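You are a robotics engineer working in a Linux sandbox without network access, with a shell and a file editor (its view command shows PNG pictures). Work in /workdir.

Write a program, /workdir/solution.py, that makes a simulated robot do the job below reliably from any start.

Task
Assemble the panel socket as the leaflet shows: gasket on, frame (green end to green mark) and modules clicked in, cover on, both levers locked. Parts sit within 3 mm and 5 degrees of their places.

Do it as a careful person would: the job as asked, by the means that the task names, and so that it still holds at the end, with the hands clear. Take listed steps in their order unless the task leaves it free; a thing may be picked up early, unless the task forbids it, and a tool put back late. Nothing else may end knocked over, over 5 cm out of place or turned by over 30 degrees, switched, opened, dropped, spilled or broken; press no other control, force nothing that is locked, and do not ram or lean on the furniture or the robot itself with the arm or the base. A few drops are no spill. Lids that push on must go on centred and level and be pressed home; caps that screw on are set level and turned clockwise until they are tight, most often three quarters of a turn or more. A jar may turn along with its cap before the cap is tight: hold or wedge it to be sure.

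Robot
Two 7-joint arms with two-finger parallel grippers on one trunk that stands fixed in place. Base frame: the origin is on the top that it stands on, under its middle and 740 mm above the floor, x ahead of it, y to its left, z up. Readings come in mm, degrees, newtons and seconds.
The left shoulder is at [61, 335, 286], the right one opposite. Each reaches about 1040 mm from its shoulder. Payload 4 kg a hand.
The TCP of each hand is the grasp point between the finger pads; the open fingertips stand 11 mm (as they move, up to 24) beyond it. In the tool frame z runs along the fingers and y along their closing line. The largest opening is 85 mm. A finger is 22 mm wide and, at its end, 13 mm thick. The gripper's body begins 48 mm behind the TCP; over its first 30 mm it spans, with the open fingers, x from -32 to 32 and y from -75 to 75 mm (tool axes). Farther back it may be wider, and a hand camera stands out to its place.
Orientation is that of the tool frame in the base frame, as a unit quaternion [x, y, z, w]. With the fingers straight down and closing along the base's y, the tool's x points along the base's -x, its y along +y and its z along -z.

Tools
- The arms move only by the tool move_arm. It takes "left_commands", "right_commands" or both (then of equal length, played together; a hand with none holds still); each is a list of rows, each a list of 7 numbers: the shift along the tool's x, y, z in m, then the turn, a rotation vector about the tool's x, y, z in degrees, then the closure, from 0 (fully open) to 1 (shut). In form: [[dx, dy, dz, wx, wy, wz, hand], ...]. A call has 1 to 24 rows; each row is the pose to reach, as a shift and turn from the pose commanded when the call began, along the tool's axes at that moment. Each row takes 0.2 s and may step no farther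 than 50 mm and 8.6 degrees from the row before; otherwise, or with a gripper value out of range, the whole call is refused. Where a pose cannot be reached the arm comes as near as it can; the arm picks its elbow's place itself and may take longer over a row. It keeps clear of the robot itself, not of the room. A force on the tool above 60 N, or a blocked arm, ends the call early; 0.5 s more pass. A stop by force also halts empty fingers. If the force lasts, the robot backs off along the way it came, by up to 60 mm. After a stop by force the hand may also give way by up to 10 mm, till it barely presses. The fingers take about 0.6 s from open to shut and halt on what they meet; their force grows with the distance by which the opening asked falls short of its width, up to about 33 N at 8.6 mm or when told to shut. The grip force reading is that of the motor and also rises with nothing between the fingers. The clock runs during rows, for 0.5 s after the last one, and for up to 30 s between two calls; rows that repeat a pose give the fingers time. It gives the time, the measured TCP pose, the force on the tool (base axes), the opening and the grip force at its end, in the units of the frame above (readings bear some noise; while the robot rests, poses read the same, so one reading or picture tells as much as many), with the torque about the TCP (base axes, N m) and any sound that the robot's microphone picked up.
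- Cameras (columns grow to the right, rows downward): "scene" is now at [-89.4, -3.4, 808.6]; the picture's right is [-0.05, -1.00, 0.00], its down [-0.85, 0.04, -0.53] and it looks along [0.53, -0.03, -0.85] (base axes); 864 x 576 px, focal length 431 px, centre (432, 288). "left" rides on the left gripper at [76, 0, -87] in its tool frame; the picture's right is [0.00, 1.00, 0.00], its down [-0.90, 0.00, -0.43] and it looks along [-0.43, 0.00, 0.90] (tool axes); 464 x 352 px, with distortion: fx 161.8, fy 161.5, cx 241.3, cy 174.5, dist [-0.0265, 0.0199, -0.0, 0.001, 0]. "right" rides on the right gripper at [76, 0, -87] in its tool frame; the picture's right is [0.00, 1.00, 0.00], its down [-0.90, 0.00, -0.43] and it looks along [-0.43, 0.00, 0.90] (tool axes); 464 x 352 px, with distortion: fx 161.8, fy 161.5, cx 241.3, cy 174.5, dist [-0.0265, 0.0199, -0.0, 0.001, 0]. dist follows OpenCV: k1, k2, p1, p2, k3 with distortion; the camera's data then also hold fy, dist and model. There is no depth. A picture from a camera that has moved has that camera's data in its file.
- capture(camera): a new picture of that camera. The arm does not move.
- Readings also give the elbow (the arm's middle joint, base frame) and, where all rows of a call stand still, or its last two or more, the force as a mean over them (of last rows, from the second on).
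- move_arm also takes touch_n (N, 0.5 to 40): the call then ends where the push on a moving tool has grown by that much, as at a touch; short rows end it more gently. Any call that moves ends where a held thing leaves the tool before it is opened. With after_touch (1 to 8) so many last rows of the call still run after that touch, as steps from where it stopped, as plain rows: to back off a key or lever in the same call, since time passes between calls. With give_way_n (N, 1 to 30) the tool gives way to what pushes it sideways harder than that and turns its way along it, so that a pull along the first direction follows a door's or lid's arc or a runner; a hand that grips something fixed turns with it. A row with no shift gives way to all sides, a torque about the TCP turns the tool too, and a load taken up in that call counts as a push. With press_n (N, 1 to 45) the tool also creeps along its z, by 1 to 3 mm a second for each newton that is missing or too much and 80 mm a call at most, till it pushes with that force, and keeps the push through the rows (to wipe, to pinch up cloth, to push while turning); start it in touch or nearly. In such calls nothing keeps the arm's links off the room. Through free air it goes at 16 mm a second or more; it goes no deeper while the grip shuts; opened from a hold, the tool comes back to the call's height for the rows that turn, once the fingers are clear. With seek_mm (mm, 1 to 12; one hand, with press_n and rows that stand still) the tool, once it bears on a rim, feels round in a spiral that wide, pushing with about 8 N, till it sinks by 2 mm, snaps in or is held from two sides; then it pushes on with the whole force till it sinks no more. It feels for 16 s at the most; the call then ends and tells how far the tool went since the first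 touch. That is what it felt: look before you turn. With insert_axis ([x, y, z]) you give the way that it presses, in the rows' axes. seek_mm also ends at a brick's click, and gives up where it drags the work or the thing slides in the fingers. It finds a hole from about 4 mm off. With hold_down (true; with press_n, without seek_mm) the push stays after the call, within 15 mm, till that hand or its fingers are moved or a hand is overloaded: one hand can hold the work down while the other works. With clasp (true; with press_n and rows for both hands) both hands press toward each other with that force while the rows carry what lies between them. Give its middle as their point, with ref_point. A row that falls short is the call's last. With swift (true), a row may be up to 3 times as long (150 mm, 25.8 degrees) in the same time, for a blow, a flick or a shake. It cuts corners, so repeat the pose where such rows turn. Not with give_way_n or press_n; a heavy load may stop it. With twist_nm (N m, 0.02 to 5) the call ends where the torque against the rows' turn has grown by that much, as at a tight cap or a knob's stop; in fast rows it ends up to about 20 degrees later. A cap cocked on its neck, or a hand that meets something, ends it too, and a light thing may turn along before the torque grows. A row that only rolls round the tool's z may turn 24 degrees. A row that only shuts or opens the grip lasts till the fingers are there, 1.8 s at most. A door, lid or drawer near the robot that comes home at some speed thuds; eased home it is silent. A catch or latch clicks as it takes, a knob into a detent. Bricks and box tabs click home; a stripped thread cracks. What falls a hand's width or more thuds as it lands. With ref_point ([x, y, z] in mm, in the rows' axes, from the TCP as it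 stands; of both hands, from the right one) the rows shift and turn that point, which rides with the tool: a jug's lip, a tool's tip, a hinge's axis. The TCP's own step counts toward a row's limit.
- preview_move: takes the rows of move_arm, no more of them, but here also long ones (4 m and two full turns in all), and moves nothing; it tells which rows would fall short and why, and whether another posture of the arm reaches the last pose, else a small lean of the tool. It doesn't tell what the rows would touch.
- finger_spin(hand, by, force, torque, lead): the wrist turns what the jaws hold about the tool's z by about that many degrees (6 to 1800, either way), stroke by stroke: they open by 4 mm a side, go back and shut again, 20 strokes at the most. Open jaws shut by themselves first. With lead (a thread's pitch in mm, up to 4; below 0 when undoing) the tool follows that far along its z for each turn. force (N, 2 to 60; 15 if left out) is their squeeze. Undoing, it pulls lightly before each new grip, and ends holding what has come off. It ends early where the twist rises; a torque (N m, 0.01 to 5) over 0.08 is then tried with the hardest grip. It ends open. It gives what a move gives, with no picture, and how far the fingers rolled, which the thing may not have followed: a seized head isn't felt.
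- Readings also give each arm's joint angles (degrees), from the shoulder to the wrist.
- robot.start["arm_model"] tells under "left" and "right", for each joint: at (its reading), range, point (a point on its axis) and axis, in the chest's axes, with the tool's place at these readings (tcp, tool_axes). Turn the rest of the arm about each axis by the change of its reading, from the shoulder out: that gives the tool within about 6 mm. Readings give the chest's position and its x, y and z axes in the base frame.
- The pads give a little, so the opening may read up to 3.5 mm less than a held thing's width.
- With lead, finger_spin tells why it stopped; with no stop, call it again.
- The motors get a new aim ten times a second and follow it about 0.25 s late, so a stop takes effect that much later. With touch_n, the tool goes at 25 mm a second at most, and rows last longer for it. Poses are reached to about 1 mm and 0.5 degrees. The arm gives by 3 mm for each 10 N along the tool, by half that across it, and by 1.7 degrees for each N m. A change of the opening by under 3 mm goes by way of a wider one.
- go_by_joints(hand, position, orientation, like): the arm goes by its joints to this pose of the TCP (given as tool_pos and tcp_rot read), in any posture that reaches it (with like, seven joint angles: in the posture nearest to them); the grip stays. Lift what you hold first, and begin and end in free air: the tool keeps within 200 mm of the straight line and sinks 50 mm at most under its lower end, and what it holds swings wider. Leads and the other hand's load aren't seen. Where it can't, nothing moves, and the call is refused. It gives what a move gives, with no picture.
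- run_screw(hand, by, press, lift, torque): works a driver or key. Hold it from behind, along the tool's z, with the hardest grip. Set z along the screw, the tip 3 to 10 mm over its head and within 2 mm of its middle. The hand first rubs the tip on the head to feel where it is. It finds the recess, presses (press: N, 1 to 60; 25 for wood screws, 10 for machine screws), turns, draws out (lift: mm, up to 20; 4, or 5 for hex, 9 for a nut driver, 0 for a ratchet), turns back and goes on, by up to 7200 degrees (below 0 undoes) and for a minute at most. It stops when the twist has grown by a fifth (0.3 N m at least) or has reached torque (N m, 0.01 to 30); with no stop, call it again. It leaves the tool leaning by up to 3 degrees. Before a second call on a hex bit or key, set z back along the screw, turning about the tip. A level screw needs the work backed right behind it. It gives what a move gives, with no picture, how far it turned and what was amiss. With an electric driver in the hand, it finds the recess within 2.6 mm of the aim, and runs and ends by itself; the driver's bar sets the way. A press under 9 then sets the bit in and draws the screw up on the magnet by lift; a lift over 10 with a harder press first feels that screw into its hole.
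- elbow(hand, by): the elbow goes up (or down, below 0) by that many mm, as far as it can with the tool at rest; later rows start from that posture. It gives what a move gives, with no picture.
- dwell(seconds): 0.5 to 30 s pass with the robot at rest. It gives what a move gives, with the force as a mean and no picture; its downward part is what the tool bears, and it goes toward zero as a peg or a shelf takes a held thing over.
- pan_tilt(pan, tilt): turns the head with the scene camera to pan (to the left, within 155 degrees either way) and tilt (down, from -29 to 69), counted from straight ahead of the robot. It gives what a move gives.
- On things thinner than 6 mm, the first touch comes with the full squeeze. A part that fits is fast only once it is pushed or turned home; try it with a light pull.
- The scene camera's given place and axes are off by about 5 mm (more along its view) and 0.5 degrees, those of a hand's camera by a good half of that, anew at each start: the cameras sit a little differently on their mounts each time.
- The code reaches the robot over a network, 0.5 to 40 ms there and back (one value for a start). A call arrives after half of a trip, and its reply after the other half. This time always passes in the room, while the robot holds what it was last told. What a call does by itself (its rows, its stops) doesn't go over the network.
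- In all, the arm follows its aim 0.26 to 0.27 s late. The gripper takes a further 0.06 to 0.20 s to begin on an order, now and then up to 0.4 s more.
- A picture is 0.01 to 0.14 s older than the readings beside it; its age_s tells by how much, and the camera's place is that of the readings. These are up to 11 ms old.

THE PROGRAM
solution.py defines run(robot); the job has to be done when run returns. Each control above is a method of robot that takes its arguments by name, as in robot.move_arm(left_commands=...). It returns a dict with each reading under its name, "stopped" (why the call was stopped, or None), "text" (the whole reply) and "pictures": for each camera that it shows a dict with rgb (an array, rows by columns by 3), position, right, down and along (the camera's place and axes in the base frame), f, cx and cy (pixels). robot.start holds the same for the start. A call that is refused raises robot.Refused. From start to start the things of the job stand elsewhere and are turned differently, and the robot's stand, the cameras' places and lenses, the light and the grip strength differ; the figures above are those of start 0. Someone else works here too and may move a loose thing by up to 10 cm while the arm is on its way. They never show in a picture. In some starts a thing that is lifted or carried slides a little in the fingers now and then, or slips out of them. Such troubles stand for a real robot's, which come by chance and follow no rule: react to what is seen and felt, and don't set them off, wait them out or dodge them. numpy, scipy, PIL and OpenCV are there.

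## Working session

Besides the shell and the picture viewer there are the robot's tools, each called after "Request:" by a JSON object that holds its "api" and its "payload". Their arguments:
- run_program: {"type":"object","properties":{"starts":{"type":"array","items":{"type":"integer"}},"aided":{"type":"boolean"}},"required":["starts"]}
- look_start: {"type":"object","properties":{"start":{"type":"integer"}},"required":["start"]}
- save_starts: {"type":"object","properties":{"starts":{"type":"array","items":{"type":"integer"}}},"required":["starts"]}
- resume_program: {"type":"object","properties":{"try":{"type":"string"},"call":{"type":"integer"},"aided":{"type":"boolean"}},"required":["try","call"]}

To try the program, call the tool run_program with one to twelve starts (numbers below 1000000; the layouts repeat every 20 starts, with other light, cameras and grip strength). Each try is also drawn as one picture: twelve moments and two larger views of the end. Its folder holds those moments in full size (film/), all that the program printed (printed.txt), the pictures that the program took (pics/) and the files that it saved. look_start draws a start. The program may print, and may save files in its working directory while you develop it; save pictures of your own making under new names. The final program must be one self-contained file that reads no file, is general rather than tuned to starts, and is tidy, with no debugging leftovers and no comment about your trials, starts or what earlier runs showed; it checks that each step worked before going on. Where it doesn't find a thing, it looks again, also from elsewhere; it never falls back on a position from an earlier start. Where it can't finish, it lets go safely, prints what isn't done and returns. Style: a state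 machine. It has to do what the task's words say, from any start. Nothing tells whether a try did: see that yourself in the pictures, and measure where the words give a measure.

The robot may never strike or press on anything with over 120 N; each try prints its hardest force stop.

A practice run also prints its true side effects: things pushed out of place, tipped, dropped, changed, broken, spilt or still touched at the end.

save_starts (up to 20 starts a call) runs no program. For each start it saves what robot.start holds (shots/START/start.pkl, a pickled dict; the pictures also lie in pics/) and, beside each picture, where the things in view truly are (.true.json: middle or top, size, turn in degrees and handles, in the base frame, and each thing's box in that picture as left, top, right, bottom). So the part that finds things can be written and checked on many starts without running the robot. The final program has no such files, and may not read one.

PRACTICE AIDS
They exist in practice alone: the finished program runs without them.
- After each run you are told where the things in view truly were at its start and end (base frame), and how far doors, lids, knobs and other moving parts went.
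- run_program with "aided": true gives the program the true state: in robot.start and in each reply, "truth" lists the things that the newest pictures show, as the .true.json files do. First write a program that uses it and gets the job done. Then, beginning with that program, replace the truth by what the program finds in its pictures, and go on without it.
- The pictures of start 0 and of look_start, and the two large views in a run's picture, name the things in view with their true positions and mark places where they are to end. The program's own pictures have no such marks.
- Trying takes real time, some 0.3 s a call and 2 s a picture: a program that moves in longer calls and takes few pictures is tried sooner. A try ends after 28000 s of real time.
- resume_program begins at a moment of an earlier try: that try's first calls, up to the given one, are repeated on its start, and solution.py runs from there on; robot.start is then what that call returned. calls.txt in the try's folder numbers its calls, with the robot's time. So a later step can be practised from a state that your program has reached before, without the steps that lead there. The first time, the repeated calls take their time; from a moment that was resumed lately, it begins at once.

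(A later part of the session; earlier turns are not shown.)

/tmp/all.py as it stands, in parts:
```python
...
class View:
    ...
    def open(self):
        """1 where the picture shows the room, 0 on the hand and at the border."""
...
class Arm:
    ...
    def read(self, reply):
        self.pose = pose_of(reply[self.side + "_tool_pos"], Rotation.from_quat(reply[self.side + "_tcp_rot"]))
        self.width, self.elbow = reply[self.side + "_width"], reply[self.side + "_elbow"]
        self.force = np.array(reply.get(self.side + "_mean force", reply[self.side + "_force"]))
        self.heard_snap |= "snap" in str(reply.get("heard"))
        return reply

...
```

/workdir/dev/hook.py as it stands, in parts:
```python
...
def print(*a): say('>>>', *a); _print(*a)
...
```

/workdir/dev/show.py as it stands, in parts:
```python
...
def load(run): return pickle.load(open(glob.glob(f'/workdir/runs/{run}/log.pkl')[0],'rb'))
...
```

View /workdir/runs/055_start227/film.png

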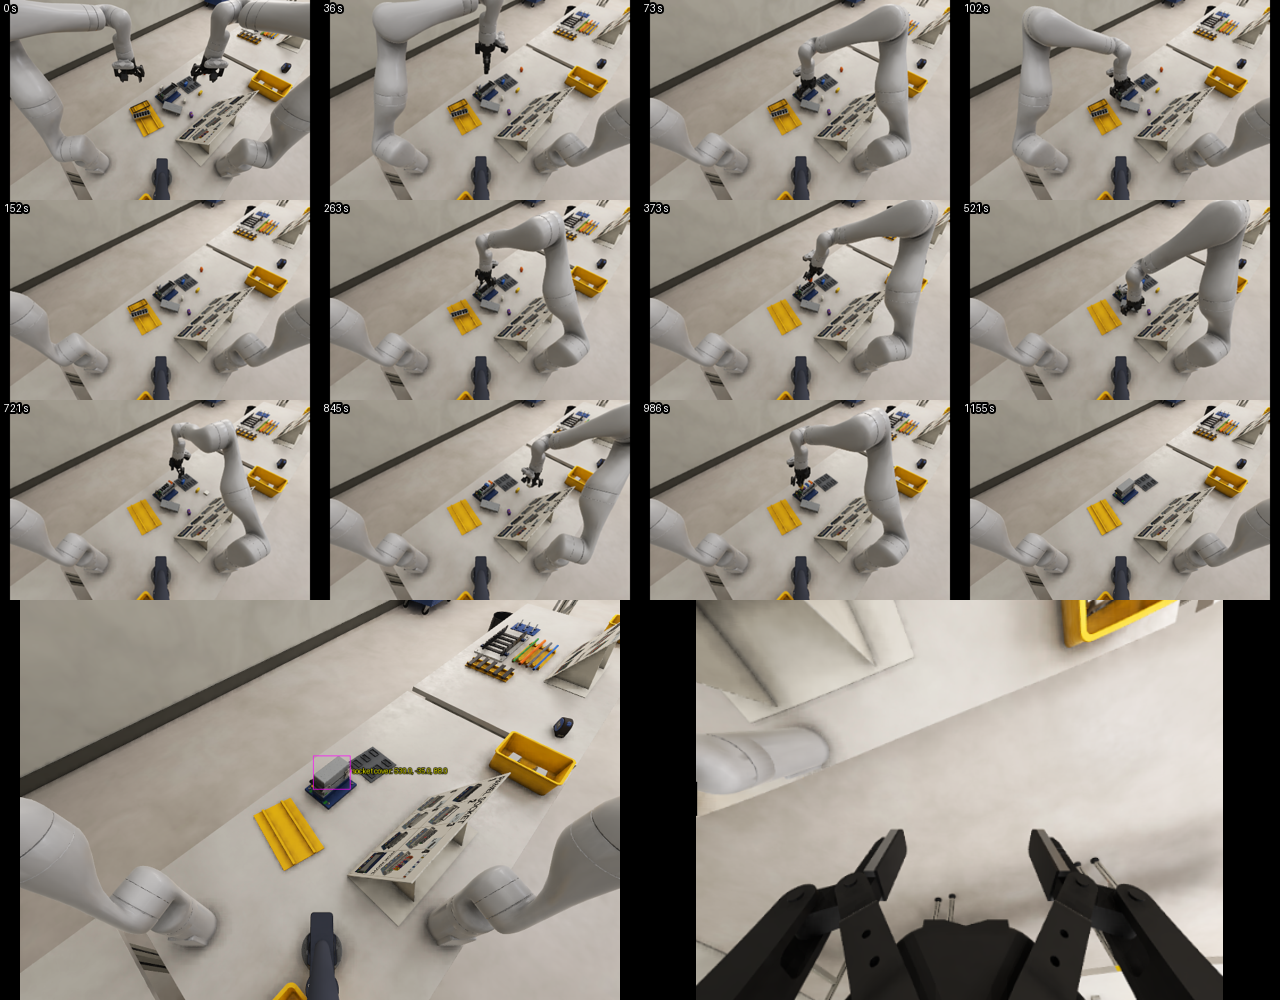

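```bash
cd /workdir; for s in 180 181 227; do echo "== $s"; ls runs/055_start$s/pics | grep png | tail -22 | tr '\n' ' '; echo; done; cat $(ls runs/055_start180/pics/*.json | tail -1); grep -n "def \|^class " solution.py | sed -n 1,200p | tail -70
```

```text
== 180
345_left.png 350_left.png 354_left.png 369_left.png 373_left.png 377_left.png 383_left.png 387_left.png 402_left.png 407_left.png 411_left.png 416_left.png 420_left.png 435_left.png 439_left.png 443_left.png 449_left.png 454_left.png 472_left.png 476_left.png 487_left.png 499_left.png 
== 181
329_left.png 336_left.png 340_left.png 356_left.png 361_left.png 365_left.png 372_left.png 377_left.png 394_left.png 398_left.png 402_left.png 407_left.png 411_left.png 428_left.png 432_left.png 438_left.png 445_left.png 449_left.png 469_left.png 473_left.png 486_left.png 497_left.png 
== 227
613_right.png 618_right.png 624_right.png 641_right.png 646_right.png 651_right.png 657_right.png 663_right.png 680_right.png 685_right.png 690_right.png 696_right.png 702_right.png 722_right.png 727_right.png 732_right.png 737_right.png 742_right.png 758_right.png 762_right.png 781_left.png 799_right.png 
{"position": [434.0, -96.9, 242.7], "right": [-0.867, -0.4983, 0.0026], "down": [-0.4501, 0.7854, 0.425], "along": [-0.2138, 0.3673, -0.9053], "f": 161.8, "cx": 241.3, "cy": 174.5, "fy": 161.5, "dist": [-0.0265, 0.0199, -0.0, 0.001, 0], "model": "radial", "age_s": 0.023}1275:    def when_lifted(self, part, arm, tool, width):
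1284:    def use(self, arm):
1289:    def park(self):
1300:    def go(self, target, opening, then=()):
1308:    def effort(self, arm, pose):
1314:    def reach(self, options, opening):
1327:    def look(self, target, height, sideways=(0,), headings=range(0, 360, 30), arms=None, fault=lambda eye: 0):
1344:    def look_round(self, thing, height=170, count=2):
1351:        def fault(eye):
1361:    def look_from_all_sides(self, place, height, first_bearing):
1369:    def look_at_face(self, thing, face):
1375:        def fault(eye):
1395:class Step:
1405:    def seats(self):
1408:    def guides(self, pose):
1414:def steps_for(socket, module_kinds):
1425:class Grasp:
1434:class Pick:
1442:class Plan:
1449:    def way_in(self, part):
1455:def clear_of_pins(shape, tool, width):
1459:def grasps_on(part, depths, rough):
1499:def tightness(gap):
1504:def pick_with(grasp, part, bodies):
1513:    def room_round(width, pose):
1517:    def way_in(margin):
1521:    def way_out(slide):
1540:def holdable(goals, tool):
1545:def plans_for(part, cell, grasps, goals):
1568:def fitting_plans(part, step, cell):
1574:def free_spots(part, cell, socket):
1593:def turns_left(kind, up):
1601:def turning_cost(part, cell, bodies):
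1615:def standings(part, cell, socket):
1626:def moving_plans(part, cell, socket):
1644:class State(Enum):
1665:class Assembly:
1668:    def __init__(self, robot):
1683:    def arm(self):
1687:    def step(self):
1690:    def run(self):
1707:    def unfold(self):
1714:    def locate(self):
1728:    def leaflet(self):
1740:    def calibrate(self):
1762:    def overview(self, attempt):
1770:    def from_near(self, thing, radius, pictures, least=SURE):
1776:    def survey(self):
1794:    def loose_parts(self):
1797:    def choose(self):
1811:    def search(self):
1834:    def look(self):
1849:    def orient(self):
1862:    def follow_neighbours(self):
1873:    def find_green_end(self, frame):
1885:    def find_top(self, part):
1900:    def find_opening(self, cover):
1909:    def approach(self):
1929:    def take_up(self, plans, height):
1942:    def grasp(self):
1970:    def holds(self):
1973:    def inspect(self):
1980:        def fit_from(sag, tilt):
1994:    def tool_for(self, pose, height=0.0):
1998:    def height_over(self, pose):
2001:    def carry(self, pose, height):
2005:    def let_go(self):
2014:    def lower(self, seat, height):
2023:    def insert(self):
2041:    def press(self):
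```

```bash
cd /workdir; cat > /tmp/m.py <<'E'
import cv2, numpy as np, json, glob
rows=[]
for s,c in ((180,(460,-35,90)),(181,(530,35,90)),(227,(530,-35,90))):
    fs=sorted(f for f in glob.glob(f'runs/055_start{s}/pics/*.png') if 'scene' not in f)[-11:-2]
    row=[]
    for f in fs:
        j=json.load(open(f[:-4]+'.json')); im=cv2.imread(f)
        d=np.array(c)-j['position']; z=d@j['along']
        u=j['cx']+j['f']*(d@j['right'])/z; v=j['cy']+j['f']*(d@j['down'])/z
        r=max(30,min(110,abs(j['f']*75/z)))
        k=100/r
        M=np.array([[k,0,100-k*u],[0,k,100-k*v]])
        o=cv2.warpAffine(im,M,(200,200),flags=cv2.INTER_CUBIC)
        cv2.putText(o,f'{s} {f[-13:-4]}',(2,12),0,0.45,(0,0,255),1)
        row.append(o)
    rows.append(np.hstack(row))
cv2.imwrite('/tmp/v2.png',np.vstack(rows))
E
python3 /tmp/m.py
```

```text
(no output)
```

View /tmp/v2.png

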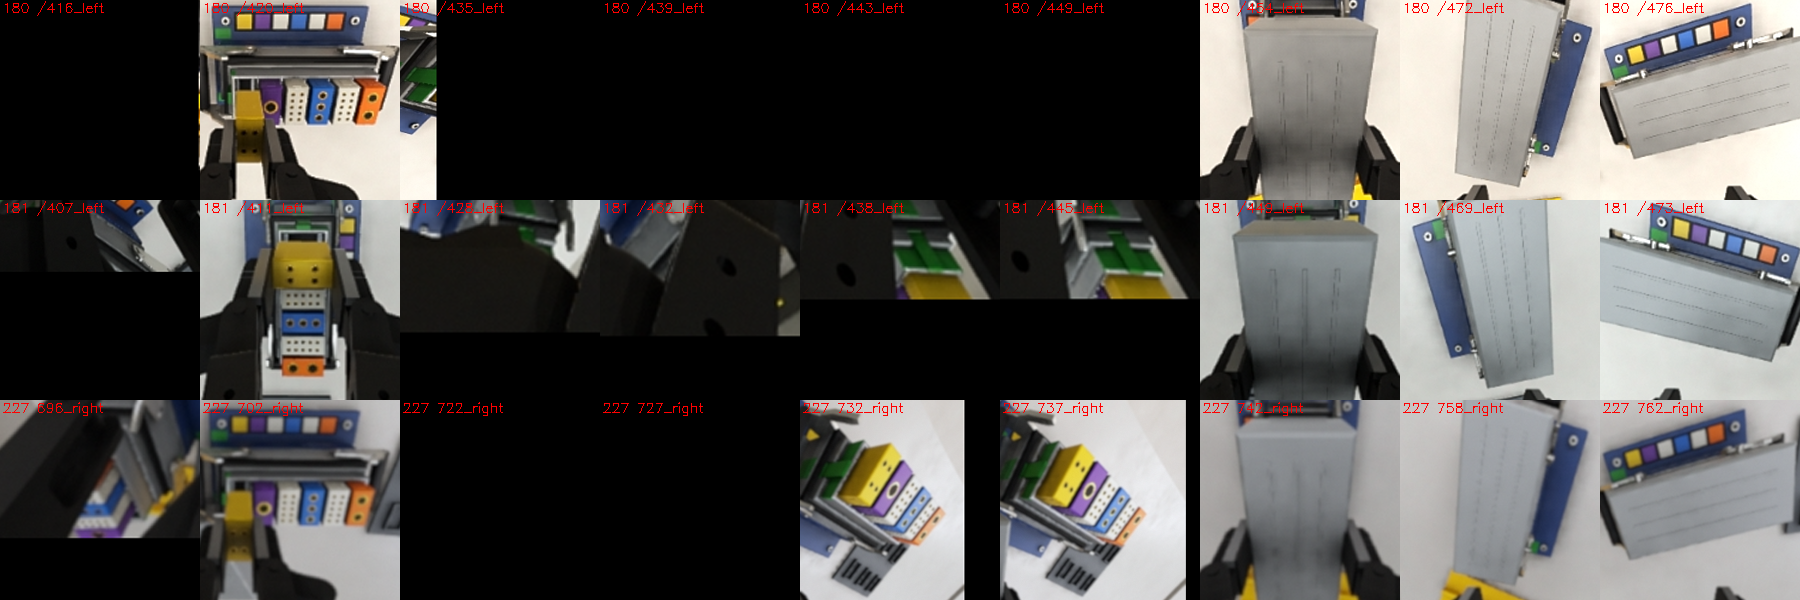

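```bash
cd /workdir; grep -n -B14 -A6 "stopped on its way" solution.py; sed -n 1686,1706p solution.py; grep -n -A42 "def recover" solution.py; ls runs/055_start187/pics | grep png | head -60 | tr '\n' ' '
```

```text
1104-            leeway = 15 + 0.03 * distance(self.aim, batch[-1])
1105-            reply = self.read(self.robot.move_arm(**self.commands(batch), **options))
1106-            self.aim = pose_of(batch[-1][:3, 3], Rotation.from_matrix(batch[-1][:3, :3]))
1107-            if reply["stopped"] or distance(self.aim, self.pose) > leeway:
1108-                self.bumps += "passed its limit" in str(reply["stopped"])
1109-                self.aim = self.pose
1110-                return False
1111-        return True
1112-
1113-    def travel(self, poses, opening):
1114-        """A move through free air. The elbow sinks as the hand turns and tilts, so it is raised on the way."""
1115-        leg = 23 if all(pose[2, 2] < -0.85 for pose in poses) else 6
1116-        for first in range(0, len(poses), leg):
1117-            if not self.move(*poses[first:first + leg], opening=opening, hold=1):
1118:                raise Trouble(f"the {self.side} arm was stopped on its way")
1119-            sag = self.shoulder[2] + self.to_elbow(self.pose)[2] - self.elbow[2]
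1120-            if sag > MOST_SAG:
1121-                self.read(self.robot.elbow(hand=self.side, by=float(sag - 10)))
1122-        if distance(self.aim, self.pose) > 2.5 or angle_between(self.aim, self.pose) > 1.2:
1123-            self.aim = self.pose
1124-            self.move(poses[-1], hold=1)
    @property
    def step(self):
        return self.steps[0]

    def run(self):
        state = State.UNFOLD
        while state:
            try:
                state = getattr(self, state.name.lower())()
            except (Trouble, self.robot.Refused, ValueError) as trouble:
                print(f"{state.name.lower()}: {trouble}")
                self.troubles += 1
                if state is not State.RECOVER:
                    self.after_trouble = state if state.value < State.CHOOSE.value else State.CHOOSE
                state = State.RECOVER if self.troubles < MOST_TROUBLES + 4 else None
        undone = ["all parts"] if self.steps is None else [step.kind.name for step in self.steps]
        undone += self.open_levers
        print("Not done: " + ", ".join(undone) if undone else "The socket is assembled.")

    # -------------------------------------------------------------------- getting to know the table

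2122:    def recover(self):
2123-        """Frees the hand. A part that is still held is set down; one that has fallen is searched for."""
2124-        cell, arm = self.cell, self.arm
2125-        arm.rest()
2126-        arm.aim = arm.pose
2127-        if cell.held and not self.holds():
2128-            print(f"recover: the {cell.held.kind.name} has been dropped")
2129-            self.last_seen[cell.held.kind], cell.held = arm.pose[:3, 3], None
2130-        if cell.held:
2131-            if self.after_grasp is State.INSERT and self.find_spot():
2132-                self.after_grasp = State.SET_DOWN
2133-                return State.SET_DOWN
2134-            arm.move(shift(0, 0, -self.height_over(np.eye(4)) - 40) @ arm.aim, step=3, touch_n=5)
2135-            self.let_go()
2136-        elif arm.opening == 0:
2137-            arm.move(opening=min(arm.width + RELEASE_MARGIN, FULL_OPENING))
2138-        arm.move(at_height(arm.aim, max(arm.aim[2, 3], TALLEST_FALLEN_PART + 30)), step=15)
2139-        cell.park()
2140-        hopeless = self.troubles >= MOST_TROUBLES or sum(arm.bumps for arm in cell.arms) >= MOST_BUMPS
2141-        return State.FINISH if hopeless else self.after_trouble
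2142-
2143-    def find_spot(self):
2144-        """Changes the plan so that the held part goes to a free spot. Tells whether there is one."""
2145-        cell, arm = self.cell, self.arm
2146-        part = Thing(cell.held.kind, arm.pose @ cell.held.pose)
2147-        goals = holdable(standings(part, cell, self.socket), inverse(cell.held.pose))
2148-        for _, goal in sorted(goals, key=lambda goal: goal[0] + cell.effort(arm, self.tool_for(goal[1]))):
2149-            if arm.strain(self.tool_for(goal)) < 1 and cell.room(self.tool_for(goal, 5), arm.width, cell.bodies()) > 3:
2150-                self.plan.goal = goal
2151-                return True
2152-        return False
2153-
2154-    def finish(self):
2155-        self.cell.park()
2156-
2157-
2158-def run(robot):
2159-    Assembly(robot).run()
000_left.png 000_right.png 000_scene.png 009_scene.png 015_right.png 020_right.png 026_right.png 031_right.png 038_right.png 044_right.png 050_right.png 057_right.png 069_left.png 075_left.png 081_left.png 088_left.png 094_left.png 098_left.png 104_left.png 109_left.png 121_right.png 125_right.png 131_right.png 136_right.png 142_right.png 146_right.png 152_right.png 158_right.png 165_right.png 171_right.png 186_right.png 191_right.png 196_right.png 200_right.png 205_right.png 210_right.png 215_right.png 220_right.png 225_right.png 230_right.png 235_right.png 239_right.png 244_right.png 249_right.png 256_right.png 273_right.png 277_right.png 281_right.png 285_right.png 290_right.png 296_right.png 300_right.png 318_right.png 323_right.png 329_right.png 334_right.png 338_right.png 355_right.png 359_right.png 364_right.png 
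```

```bash
cd /workdir; awk 'NR>=125 && NR<=200' runs/055_start187/calls.txt | tr '\n' ';'; echo; sed -n 1125,1215p solution.py; sed -n 1284,1300p solution.py; cat dev/hook.py | head -60
```

```text
125 234.8 s move_arm;126 235.8 s dwell;127 235.8 s capture;128 238.1 s move_arm;129 239.0 s move_arm;130 240.8 s move_arm;131 243.7 s move_arm;132 244.8 s dwell;133 244.8 s capture;134 245.1 s preview_move;135 250.5 s move_arm;136 251.8 s move_arm;137 252.8 s move_arm;138 253.8 s dwell;139 253.8 s capture;140 255.4 s move_arm;141 256.4 s move_arm;142 257.3 s move_arm;143 258.1 s move_arm;144 259.1 s dwell;145 259.1 s capture;146 260.1 s dwell;147 261.7 s move_arm;148 263.3 s move_arm;149 263.6 s preview_move;150 268.9 s move_arm;151 270.3 s move_arm;152 271.3 s dwell;153 272.1 s move_arm;154 272.4 s preview_move;155 277.8 s move_arm;156 278.7 s move_arm;157 279.7 s move_arm;158 280.7 s dwell;159 280.7 s capture;160 281.1 s preview_move;161 284.2 s move_arm;162 285.3 s dwell;163 285.3 s capture;164 285.5 s preview_move;165 288.7 s move_arm;166 289.7 s move_arm;167 290.7 s dwell;168 290.7 s capture;169 291.0 s preview_move;170 295.0 s move_arm;171 296.0 s dwell;172 296.0 s capture;173 296.4 s preview_move;174 301.8 s move_arm;175 302.8 s dwell;176 302.9 s capture;177 332.9 s preview_move;178 335.1 s move_arm;179 336.1 s dwell;180 336.1 s capture;181 336.4 s preview_move;182 338.6 s move_arm;183 339.5 s move_arm;184 340.5 s dwell;185 340.6 s capture;186 340.9 s preview_move;187 344.9 s move_arm;188 345.8 s move_arm;189 346.9 s dwell;190 346.9 s capture;191 349.2 s preview_move;192 350.9 s move_arm;193 352.0 s dwell;194 352.0 s capture;195 352.2 s preview_move;196 354.2 s move_arm;197 355.2 s move_arm;198 356.2 s dwell;199 356.2 s capture;200 356.5 s preview_move;

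    def can_follow(self, path, then=()):
        """Asks the robot whether the arm can go along the path from where it is, and on through a few more poses."""
        poses = path[::-(len(path) // (24 - len(then)) + 1)][::-1] + list(then)
        reply = self.robot.preview_move(**self.commands(poses))
        return self.side + " hand would fall short" not in reply

    def settle(self, target, tolerance=0.6, tries=6):
        """Works the tool onto the target by its readings, against the friction in the joints."""
        for attempt in range(tries):
            error = target[:3, 3] - self.pose[:3, 3]
            if np.linalg.norm(error * [1, 1, 0.5]) < tolerance and angle_between(self.pose, target) < 0.5:
                return
            gain = 0.9 if attempt == 0 else 0.6
            nudge = turn_about(self.aim[:3, 3], 0.6 * rotvec_between(self.pose, target))
            self.move(shift(gain * error) @ nudge @ self.aim, hold=1, touch_n=10)

    def seek(self, force):
        """Presses straight down, feeling round for a way in."""
        self.move(press_n=force, seek_mm=4, insert_axis=(-self.aim[2, :3]).tolist())
        self.aim = self.pose

    def unfold(self):
        """Brings the arm into its plain posture, elbow up, at a high place out of the way."""
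        self.read(self.robot.go_by_joints(
            hand=self.side, position=self.home[:3, 3].tolist(),
            orientation=Rotation.from_matrix(self.home[:3, :3]).as_quat().tolist(),
            like=[-65.0, 10.0, 0.0, 80.0, 0.0, 90.0, 90.0]))
        self.aim = self.home

    def to_wrist(self, pose):
        return apply(pose, -WRIST_TO_TCP * Z) - self.shoulder

    def to_elbow(self, pose):
        """From the shoulder to the elbow, in the plain posture."""
        line = self.to_wrist(pose)
        length, ahead = np.linalg.norm(line), unit(line)
        along = min((UPPER_ARM ** 2 - FOREARM ** 2 + length ** 2) / (2 * length), UPPER_ARM)
        return along * ahead + np.sqrt(UPPER_ARM ** 2 - along ** 2) * unit(Z - ahead[2] * ahead)

    def azimuth(self, pose):
        dx, dy, _ = self.to_wrist(pose)
        return float(np.degrees(np.arctan2(dy, dx)))

    def winding(self, pose):
        """The hand's heading against the arm's own, counted from the middle of the last joint's range."""
        return (heading_of(pose) - self.azimuth(pose)) % 360 - 180

    def strain(self, pose):
        """How awkward the pose is for this arm in its plain posture: 0 at ease, above 1 out of reach."""
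        line, upper_arm, ridge = self.to_wrist(pose), self.to_elbow(pose), self.ridge - self.shoulder
        bend = np.degrees(np.arccos(np.clip(unit(line - upper_arm) @ pose[:3, 2], -1, 1)))
        nearest = np.clip(ridge @ upper_arm / UPPER_ARM ** 2, 0.25, 1)[:, None] * upper_arm
        berth = np.linalg.norm(ridge - nearest, axis=1).min(initial=np.inf) - UPPER_ARM_RADIUS
        return float(max(0, 1 + (np.linalg.norm(line) - FARTHEST_WRIST) / 80, 1 - berth / 15,
                         1 + (NEAREST_WRIST - np.linalg.norm(line[:2])) / 60, (bend - 90) / 20,
                         (abs(self.winding(pose)) - 100) / 55, (abs(self.azimuth(pose)) - 90) / 30))

    def within_reach(self, pose):
        """The pose, shifted toward or away from the shoulder as far as its reach calls for."""
        line = self.to_wrist(pose)
        radius = np.linalg.norm(line[:2])
        limit = np.sqrt(max(FARTHEST_WRIST ** 2 - line[2] ** 2, NEAREST_WRIST ** 2))
        return shift(*line[:2] * (np.clip(radius, NEAREST_WRIST, limit) / radius - 1), 0) @ pose

    def sweep(self, start, end):
        """Poses from start to end, turning the hand the way that the last joint allows."""
        headings = np.array([heading_of(start), heading_of(end)])
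        wanted = self.winding(end) - self.winding(start) + self.azimuth(end) - self.azimuth(start)
        headings[1] += 360 * round((wanted - headings[1] + headings[0]) / 360)
        first, last = (turn_about(pose[:3, 3], -heading * Z) @ pose for pose, heading in zip((start, end), headings))
        turning = abs(headings[1] - headings[0]) + angle_between(first, last)
        poses = []
        for share in np.linspace(0, 1, int(max(distance(start, end) / 38, turning / 7.9)) + 2):
            pose = blend(first, last, share)
            poses.append(self.within_reach(turn_about(pose[:3, 3], np.interp(share, [0, 1], headings) * Z) @ pose))
        return poses


# ======================================================================== the work cell

ROUTE_HEIGHTS = (70, 95, 120, 155, 200, 250, 320)
LIFT = 50.0
TRUNK_BERTHS = (170, 230)


def ahead_of(x, pose):
    """The pose, moved ahead to x if it lies behind that, as between the robot's trunk and an arm's base."""
    return shift(max(0, x - pose[0, 3]) * X) @ pose


    def use(self, arm):
        if arm is not self.arm:
            self.park()
            self.arm = arm

    def park(self):
        """Takes the working arm home, where it gets back its plain posture."""
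        arm = self.arm
        if distance(arm.aim, arm.home) < 20:
            return
        if not self.go(arm.home, FULL_OPENING):
            arm.move(arm.within_reach(at_height(arm.aim, max(arm.aim[2, 3], arm.home[2, 3]))), step=20)
            if arm.pose[2, 3] < TALLEST_THING + 60:
                raise Trouble(f"the {arm.side} arm has no way to its home")
        arm.unfold()

    def go(self, target, opening, then=()):


# ---- development hooks
import pickle, time, traceback
np.set_printoptions(suppress=True, precision=1, linewidth=200)
LOG = []
class Dev:
    sups = []; job = None; truth = []; t = 0; calls = 0; last = None; state = ''
OUT = open('dev.txt', 'w')
_print = print
def say(*a): _print(f'[{Dev.calls} {Dev.t:.0f}s]', *a, file=OUT, flush=True)
def print(*a): say('>>>', *a); _print(*a)
JOINTS = []
def tilt_of(pose): return float(np.degrees(np.arccos(np.clip(pose[2, 2], -1, 1))))
def fmt(T): return f"{T[:3,3].round(1)} r{rotvec_between(np.eye(4),T).round(1)}"
def rel(T): return inverse(Dev.job.socket.pose) @ T
def snapshot(job):
    c = job.cell
    kinds = [SOCKET_KIND, LEAFLET_KIND, BOARD_KIND, STAND_KIND, FRAME_KIND, COVER_KIND, GASKET_KIND, *MODULE_KINDS]
    return dict(things=[(kinds.index(t.kind), t.pose.tolist(), t.rating, t.fitted) for t in c.things], floor=c.floor,
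                arm=c.arms.index(c.arm), arms=[(a.aim.tolist(), a.mount.tolist(), a.opening) for a in c.arms],
                left=len(job.steps or []), levers=dict(job.open_levers), calls=Dev.calls,
                part=c.things.index(job.part) if job.part in c.things else None,
                held=c.held and (kinds.index(c.held.kind), c.held.pose.tolist()))
def restore(job, d):
    c = job.cell
    kinds = [SOCKET_KIND, LEAFLET_KIND, BOARD_KIND, STAND_KIND, FRAME_KIND, COVER_KIND, GASKET_KIND, *MODULE_KINDS]
    c.things = [Thing(kinds[k], np.array(p), r, f) for k, p, r, f in d['things']]; c.floor = d['floor']; c.arm = c.arms[d['arm']]
    for a, (aim, mount, opening) in zip(c.arms, d['arms']): a.aim, a.mount, a.opening = np.array(aim), np.array(mount), opening
    for a in c.arms: a.ridge = apply(c.things[1].pose, LEAFLET_RIDGE)
    job.socket = c.things[0]; c.leaflet = c.things[1]; K = {k.colour[0]: k for k in MODULE_KINDS}
    job.steps = steps_for(job.socket.pose, [K[x] for x in 'owbwpy'])[9 - d['left']:]; job.open_levers = d['levers']; Dev.calls = d['calls']
class Spy:
    def __init__(s, robot): s.r = robot; s.start = robot.start; s.Refused = robot.Refused
    def __getattr__(s, k):
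        f = getattr(s.r, k)
        def call(**kw):
            Dev.calls += 1
            r = f(**kw); Dev.t = r.get('t', Dev.t); Dev.last = r
            if 'left_joint angles' in r: JOINTS.append((Dev.calls, k, *[[r[a + x] for x in ('_tool_pos', '_tcp_rot', '_joint angles', '_elbow')] for a in ('left', 'right')]))
            if k == 'elbow': a = kw['hand']; p = [x for x in Dev.job.cell.arms if x.side == a][0]; say('    elbow', a, round(kw['by']), np.round(np.subtract(r[a + '_elbow'], p.elbow)), np.round(r[a + '_tool_pos'] - p.pose[:3, 3], 1), np.round(r[a + '_joint angles']), r['text'][-90:].replace('\n', ' ') if r[a + '_elbow'][2] - p.elbow[2] < kw['by'] - 20 else '')
            if k == 'capture': Dev.truth = r.get('truth', [])
            if k == 'preview_move' and any('fall short' in x for x in r): say('   preview:', r['text'][:260].replace('\n', ' '))
            if 'left the tool' in str(r.get('stopped')): say('    LOST', r['text'][:400].replace('\n', ' '), fmt(rel(Dev.job.arm.aim)), apply(inverse(Dev.job.socket.pose), r[Dev.job.arm.side + '_tool_pos']), Dev.state)
            if r.get('stopped') or r.get('heard'): say('   ', k, r.get('heard') or '', (r.get('stopped') or '').split('): ')[-1][:60])
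            return r
        return call
def true_of(thing, pose=None):
    m = apply(thing.pose if pose is None else pose, thing.kind.shape.middle); w = thing.kind.name.split()[0]
    c = [t for t in Dev.truth if w in t['name'] and (w != 'socket')]
    if not c: return ''
    t = min(c, key=lambda t: np.linalg.norm(m - t['centre']))
    return f"err{(m - t['centre']).round(1)} tilt{t.get('tilt')}"
def wrap(cls, name, after=None, before=None):
    f = getattr(cls, name)
    def g(self, *a, **k):
        x = before(self, *a, **k) if before else None
        r = f(self, *a, **k)
        if after: after(self, r, x, *a, **k)
        return r
```

```bash
cd /workdir; cat > /tmp/m.py <<'E'
import cv2, numpy as np, json, glob
fs=[f'runs/055_start187/pics/{n}_right.png' for n in (146,152,158,165,171,186,191,196,200,205,210,215)]
ims=[]
for f in fs:
    im=cv2.imread(f); j=json.load(open(f[:-4]+'.json'))
    cv2.putText(im,f[-13:-4]+str(j['position']),(2,14),0,0.5,(0,0,255),1); ims.append(im)
cv2.imwrite('/tmp/v3.png',np.vstack([np.hstack(ims[i:i+4]) for i in (0,4,8)]))
E
python3 /tmp/m.py
```

```text
(no output)
```

View /tmp/v3.png

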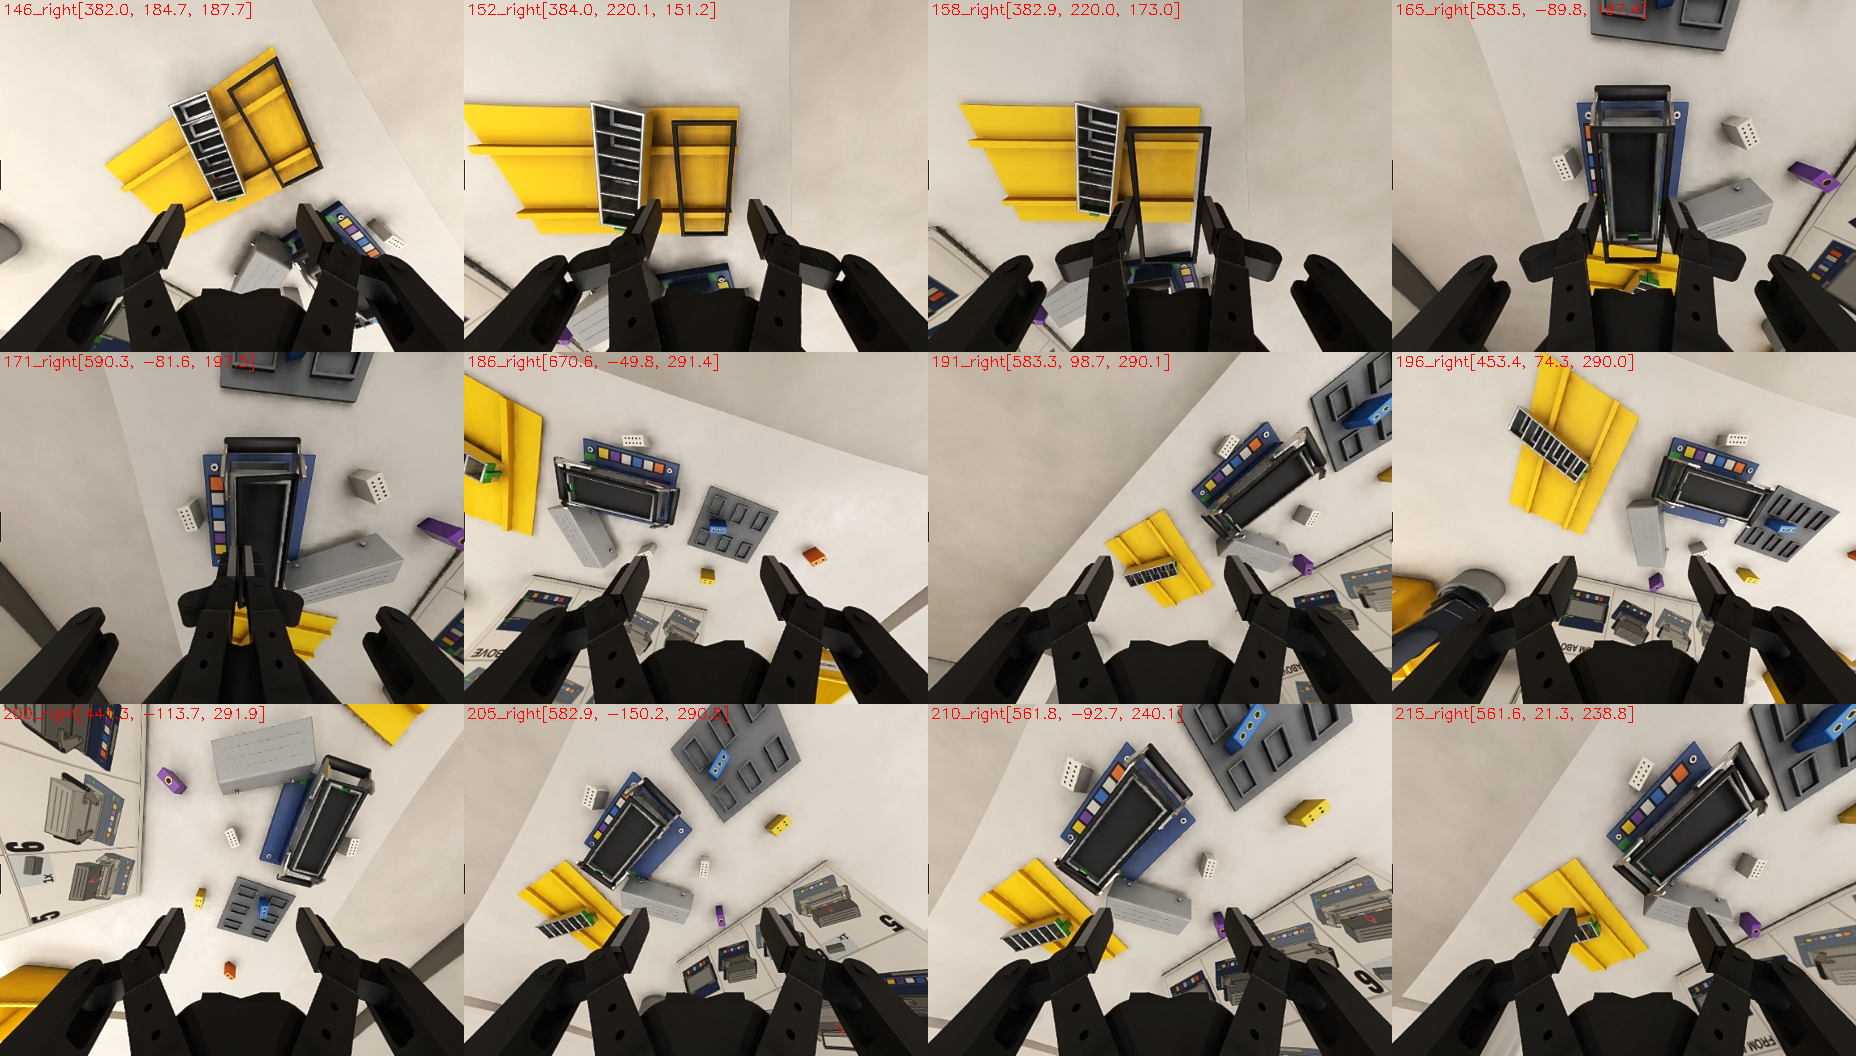

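```bash
cd /workdir; cp solution.py /tmp/final_v13.py; cat > solution.py <<'E'
def run(robot):
    print(robot.start["stopped"])
    print(robot.start["text"][:1500])
E
```

```text
(no output)
```

Request:
{"api": "resume_program", "payload": {"try": "055_start187", "call": 151}}

```text
start 187: the program ran to its end; ended at 271 s after 0 calls; force stops 0; side effects: none; picture: runs/056_start187/film.png
truly, at the start (base frame, mm): gasket middle [423.0, 155.0, 17.0], turned 121.0 degrees; socket cover middle [411.0, -62.0, 28.0], turned -110.0 degrees; module frame middle [355.0, 135.0, 25.0], turned -71.0 degrees; orange power module middle [770.0, -336.0, 17.0], turned 96.0 degrees; white signal module middle [591.0, 14.0, 17.0], turned 59.0 degrees; blue air module middle [629.0, -170.0, 23.0], turned -125.0 degrees; white signal module middle [479.0, -150.0, 17.0], turned -98.0 degrees; purple data module middle [367.0, -185.0, 17.0], turned -78.0 degrees; yellow brake module middle [551.0, -270.0, 17.0], turned 47.0 degrees; right locking lever middle [478.0, 16.0, 52.0], turned to 45.0 degrees (shut 0.0, open 45.0); leaflet middle [274.0, -294.0, 133.0], turned 133.0 degrees; ribbed parts board middle [351.0, 111.0, 7.0], turned 121.0 degrees; left locking lever middle [582.0, -87.0, 52.0], turned to 45.0 degrees (shut 0.0, open 45.0)
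truly, at the end (base frame, mm): gasket middle [530.0, -35.0, 65.0], turned -45.0 degrees; socket cover middle [411.0, -62.0, 28.0], turned -110.0 degrees; module frame middle [355.0, 135.0, 25.0], turned -71.0 degrees; orange power module middle [770.0, -336.0, 17.0], turned 96.0 degrees; white signal module middle [591.0, 14.0, 17.0], turned 59.0 degrees; blue air module middle [629.0, -170.0, 23.0], turned -125.0 degrees; white signal module middle [479.0, -150.0, 17.0], turned -98.0 degrees; purple data module middle [367.0, -185.0, 17.0], turned -78.0 degrees; yellow brake module middle [551.0, -270.0, 17.0], turned 47.0 degrees
truly, parts that move: right locking lever turns from 0 (shut) to 45 (open) degrees: 45 at the start, 45 to 45 on the way, 45 at the end; left locking lever turns from 0 (shut) to 45 (open) degrees: 45 at the start, 45 to 45 on the way, 45 at the end
None
t: 271.1
left_tool_pos: [229.1, 692.3, 379.8]
left_tcp_rot: [0.976, -0.216, 0.001, 0.001]
left_force: [0.5, 0.2, -0.8]
left_mean force: [0.19, 0.02, 0.04]
left_wrist_torque: [-0.02, -0.02, 0.01]
left_width: 85.1
left_finger_force: 0.0
left_joint angles: [-62.2, 11.7, 4.0, 79.8, -1.0, 88.6, 91.1]
left_elbow: [99.5, 411.0, 700.2]
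right_tool_pos: [235.9, -685.9, 367.0]
right_tcp_rot: [0.975, 0.216, -0.039, 0.023]
right_force: [0.6, -0.1, 0.5]
right_mean force: [-0.1, -0.24, 0.42]
right_wrist_torque: [0.02, 0.0, 0.0]
right_width: 85.2
right_finger_force: 0.0
right_joint angles: [-34.1, 11.0, 32.6, 84.8, -1.0, 84.3, 91.1]
right_elbow: [123.4, -381.1, 697.1]
right joints allow a turn about the tool's z of: [320.0, -90.0]
chest position: [0.1, 0.1, 285.6]
chest axes: [[1.0, 0.0, 0.0], [0.0, 1.0, 0.0], [0.0, 0.0, 1.0]]
head pan, tilt: [0.0, 55.1]
stops so far: 1
```

```bash
cd /workdir; cp /tmp/final_v13.py solution.py; cmp solution.py runs/055_start187/solution.py && cmp solution.py runs/054_start168/solution.py && echo identical; python3 -c "import ast;ast.parse(open('solution.py').read());print('parses')"; grep -n -E "^(import|from) " solution.py; grep -n -i -E "open\(|truth|pickle|imwrite|np\.load|np\.save|start [0-9]|debug|TODO" solution.py; for d in runs/053_* runs/054_* runs/055_*; do echo "$d: $(tr '\n' '|' < $d/printed.txt)"; done
```

```text
identical
parses
7:import itertools
8:from collections import Counter
9:from copy import copy
10:from dataclasses import dataclass
11:from enum import Enum, auto
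12:from functools import cached_property
14:import cv2
15:import numpy as np
16:from scipy.spatial.transform import Rotation
420:    def open(self):
runs/053_start159: The socket is assembled.|
runs/053_start162: The socket is assembled.|
runs/053_start163: The socket is assembled.|
runs/053_start164: insert: the left arm was stopped on its way|recover: the purple module has been dropped|The socket is assembled.|
runs/053_start165: The socket is assembled.|
runs/053_start166: search: the white module isn't found|The socket is assembled.|
runs/053_start179: The socket is assembled.|
runs/053_start209: grasp: the frame didn't come free|The socket is assembled.|
runs/054_start168: The socket is assembled.|
runs/054_start170: The socket is assembled.|
runs/054_start171: The socket is assembled.|
runs/054_start172: insert: the left arm was stopped on its way|recover: the frame has been dropped|search: the frame isn't found|search: the frame isn't found|search: the frame isn't found|search: the frame isn't found|grasp: the frame has left the fingers|recover: the frame has been dropped|look: the cover is no longer where it was|The socket is assembled.|
runs/054_start173: The socket is assembled.|
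runs/054_start174: The socket is assembled.|
runs/054_start175: The socket is assembled.|
runs/055_start176: insert: the right arm was stopped on its way|recover: the gasket has been dropped|insert: the right arm was stopped on its way|recover: the yellow module has been dropped|The socket is assembled.|
runs/055_start177: The socket is assembled.|
runs/055_start178: The socket is assembled.|
runs/055_start180: The socket is assembled.|
runs/055_start181: The socket is assembled.|
runs/055_start187: insert: the gasket has left the fingers|recover: the gasket has been dropped|recover: the right arm was stopped on its way|insert: the right arm was stopped on its way|recover: the yellow module has been dropped|The socket is assembled.|
runs/055_start207: The socket is assembled.|
runs/055_start227: insert: the right arm was stopped on its way|recover: the white module has been dropped|grasp: the white module isn't under the hand|The socket is assembled.|
```

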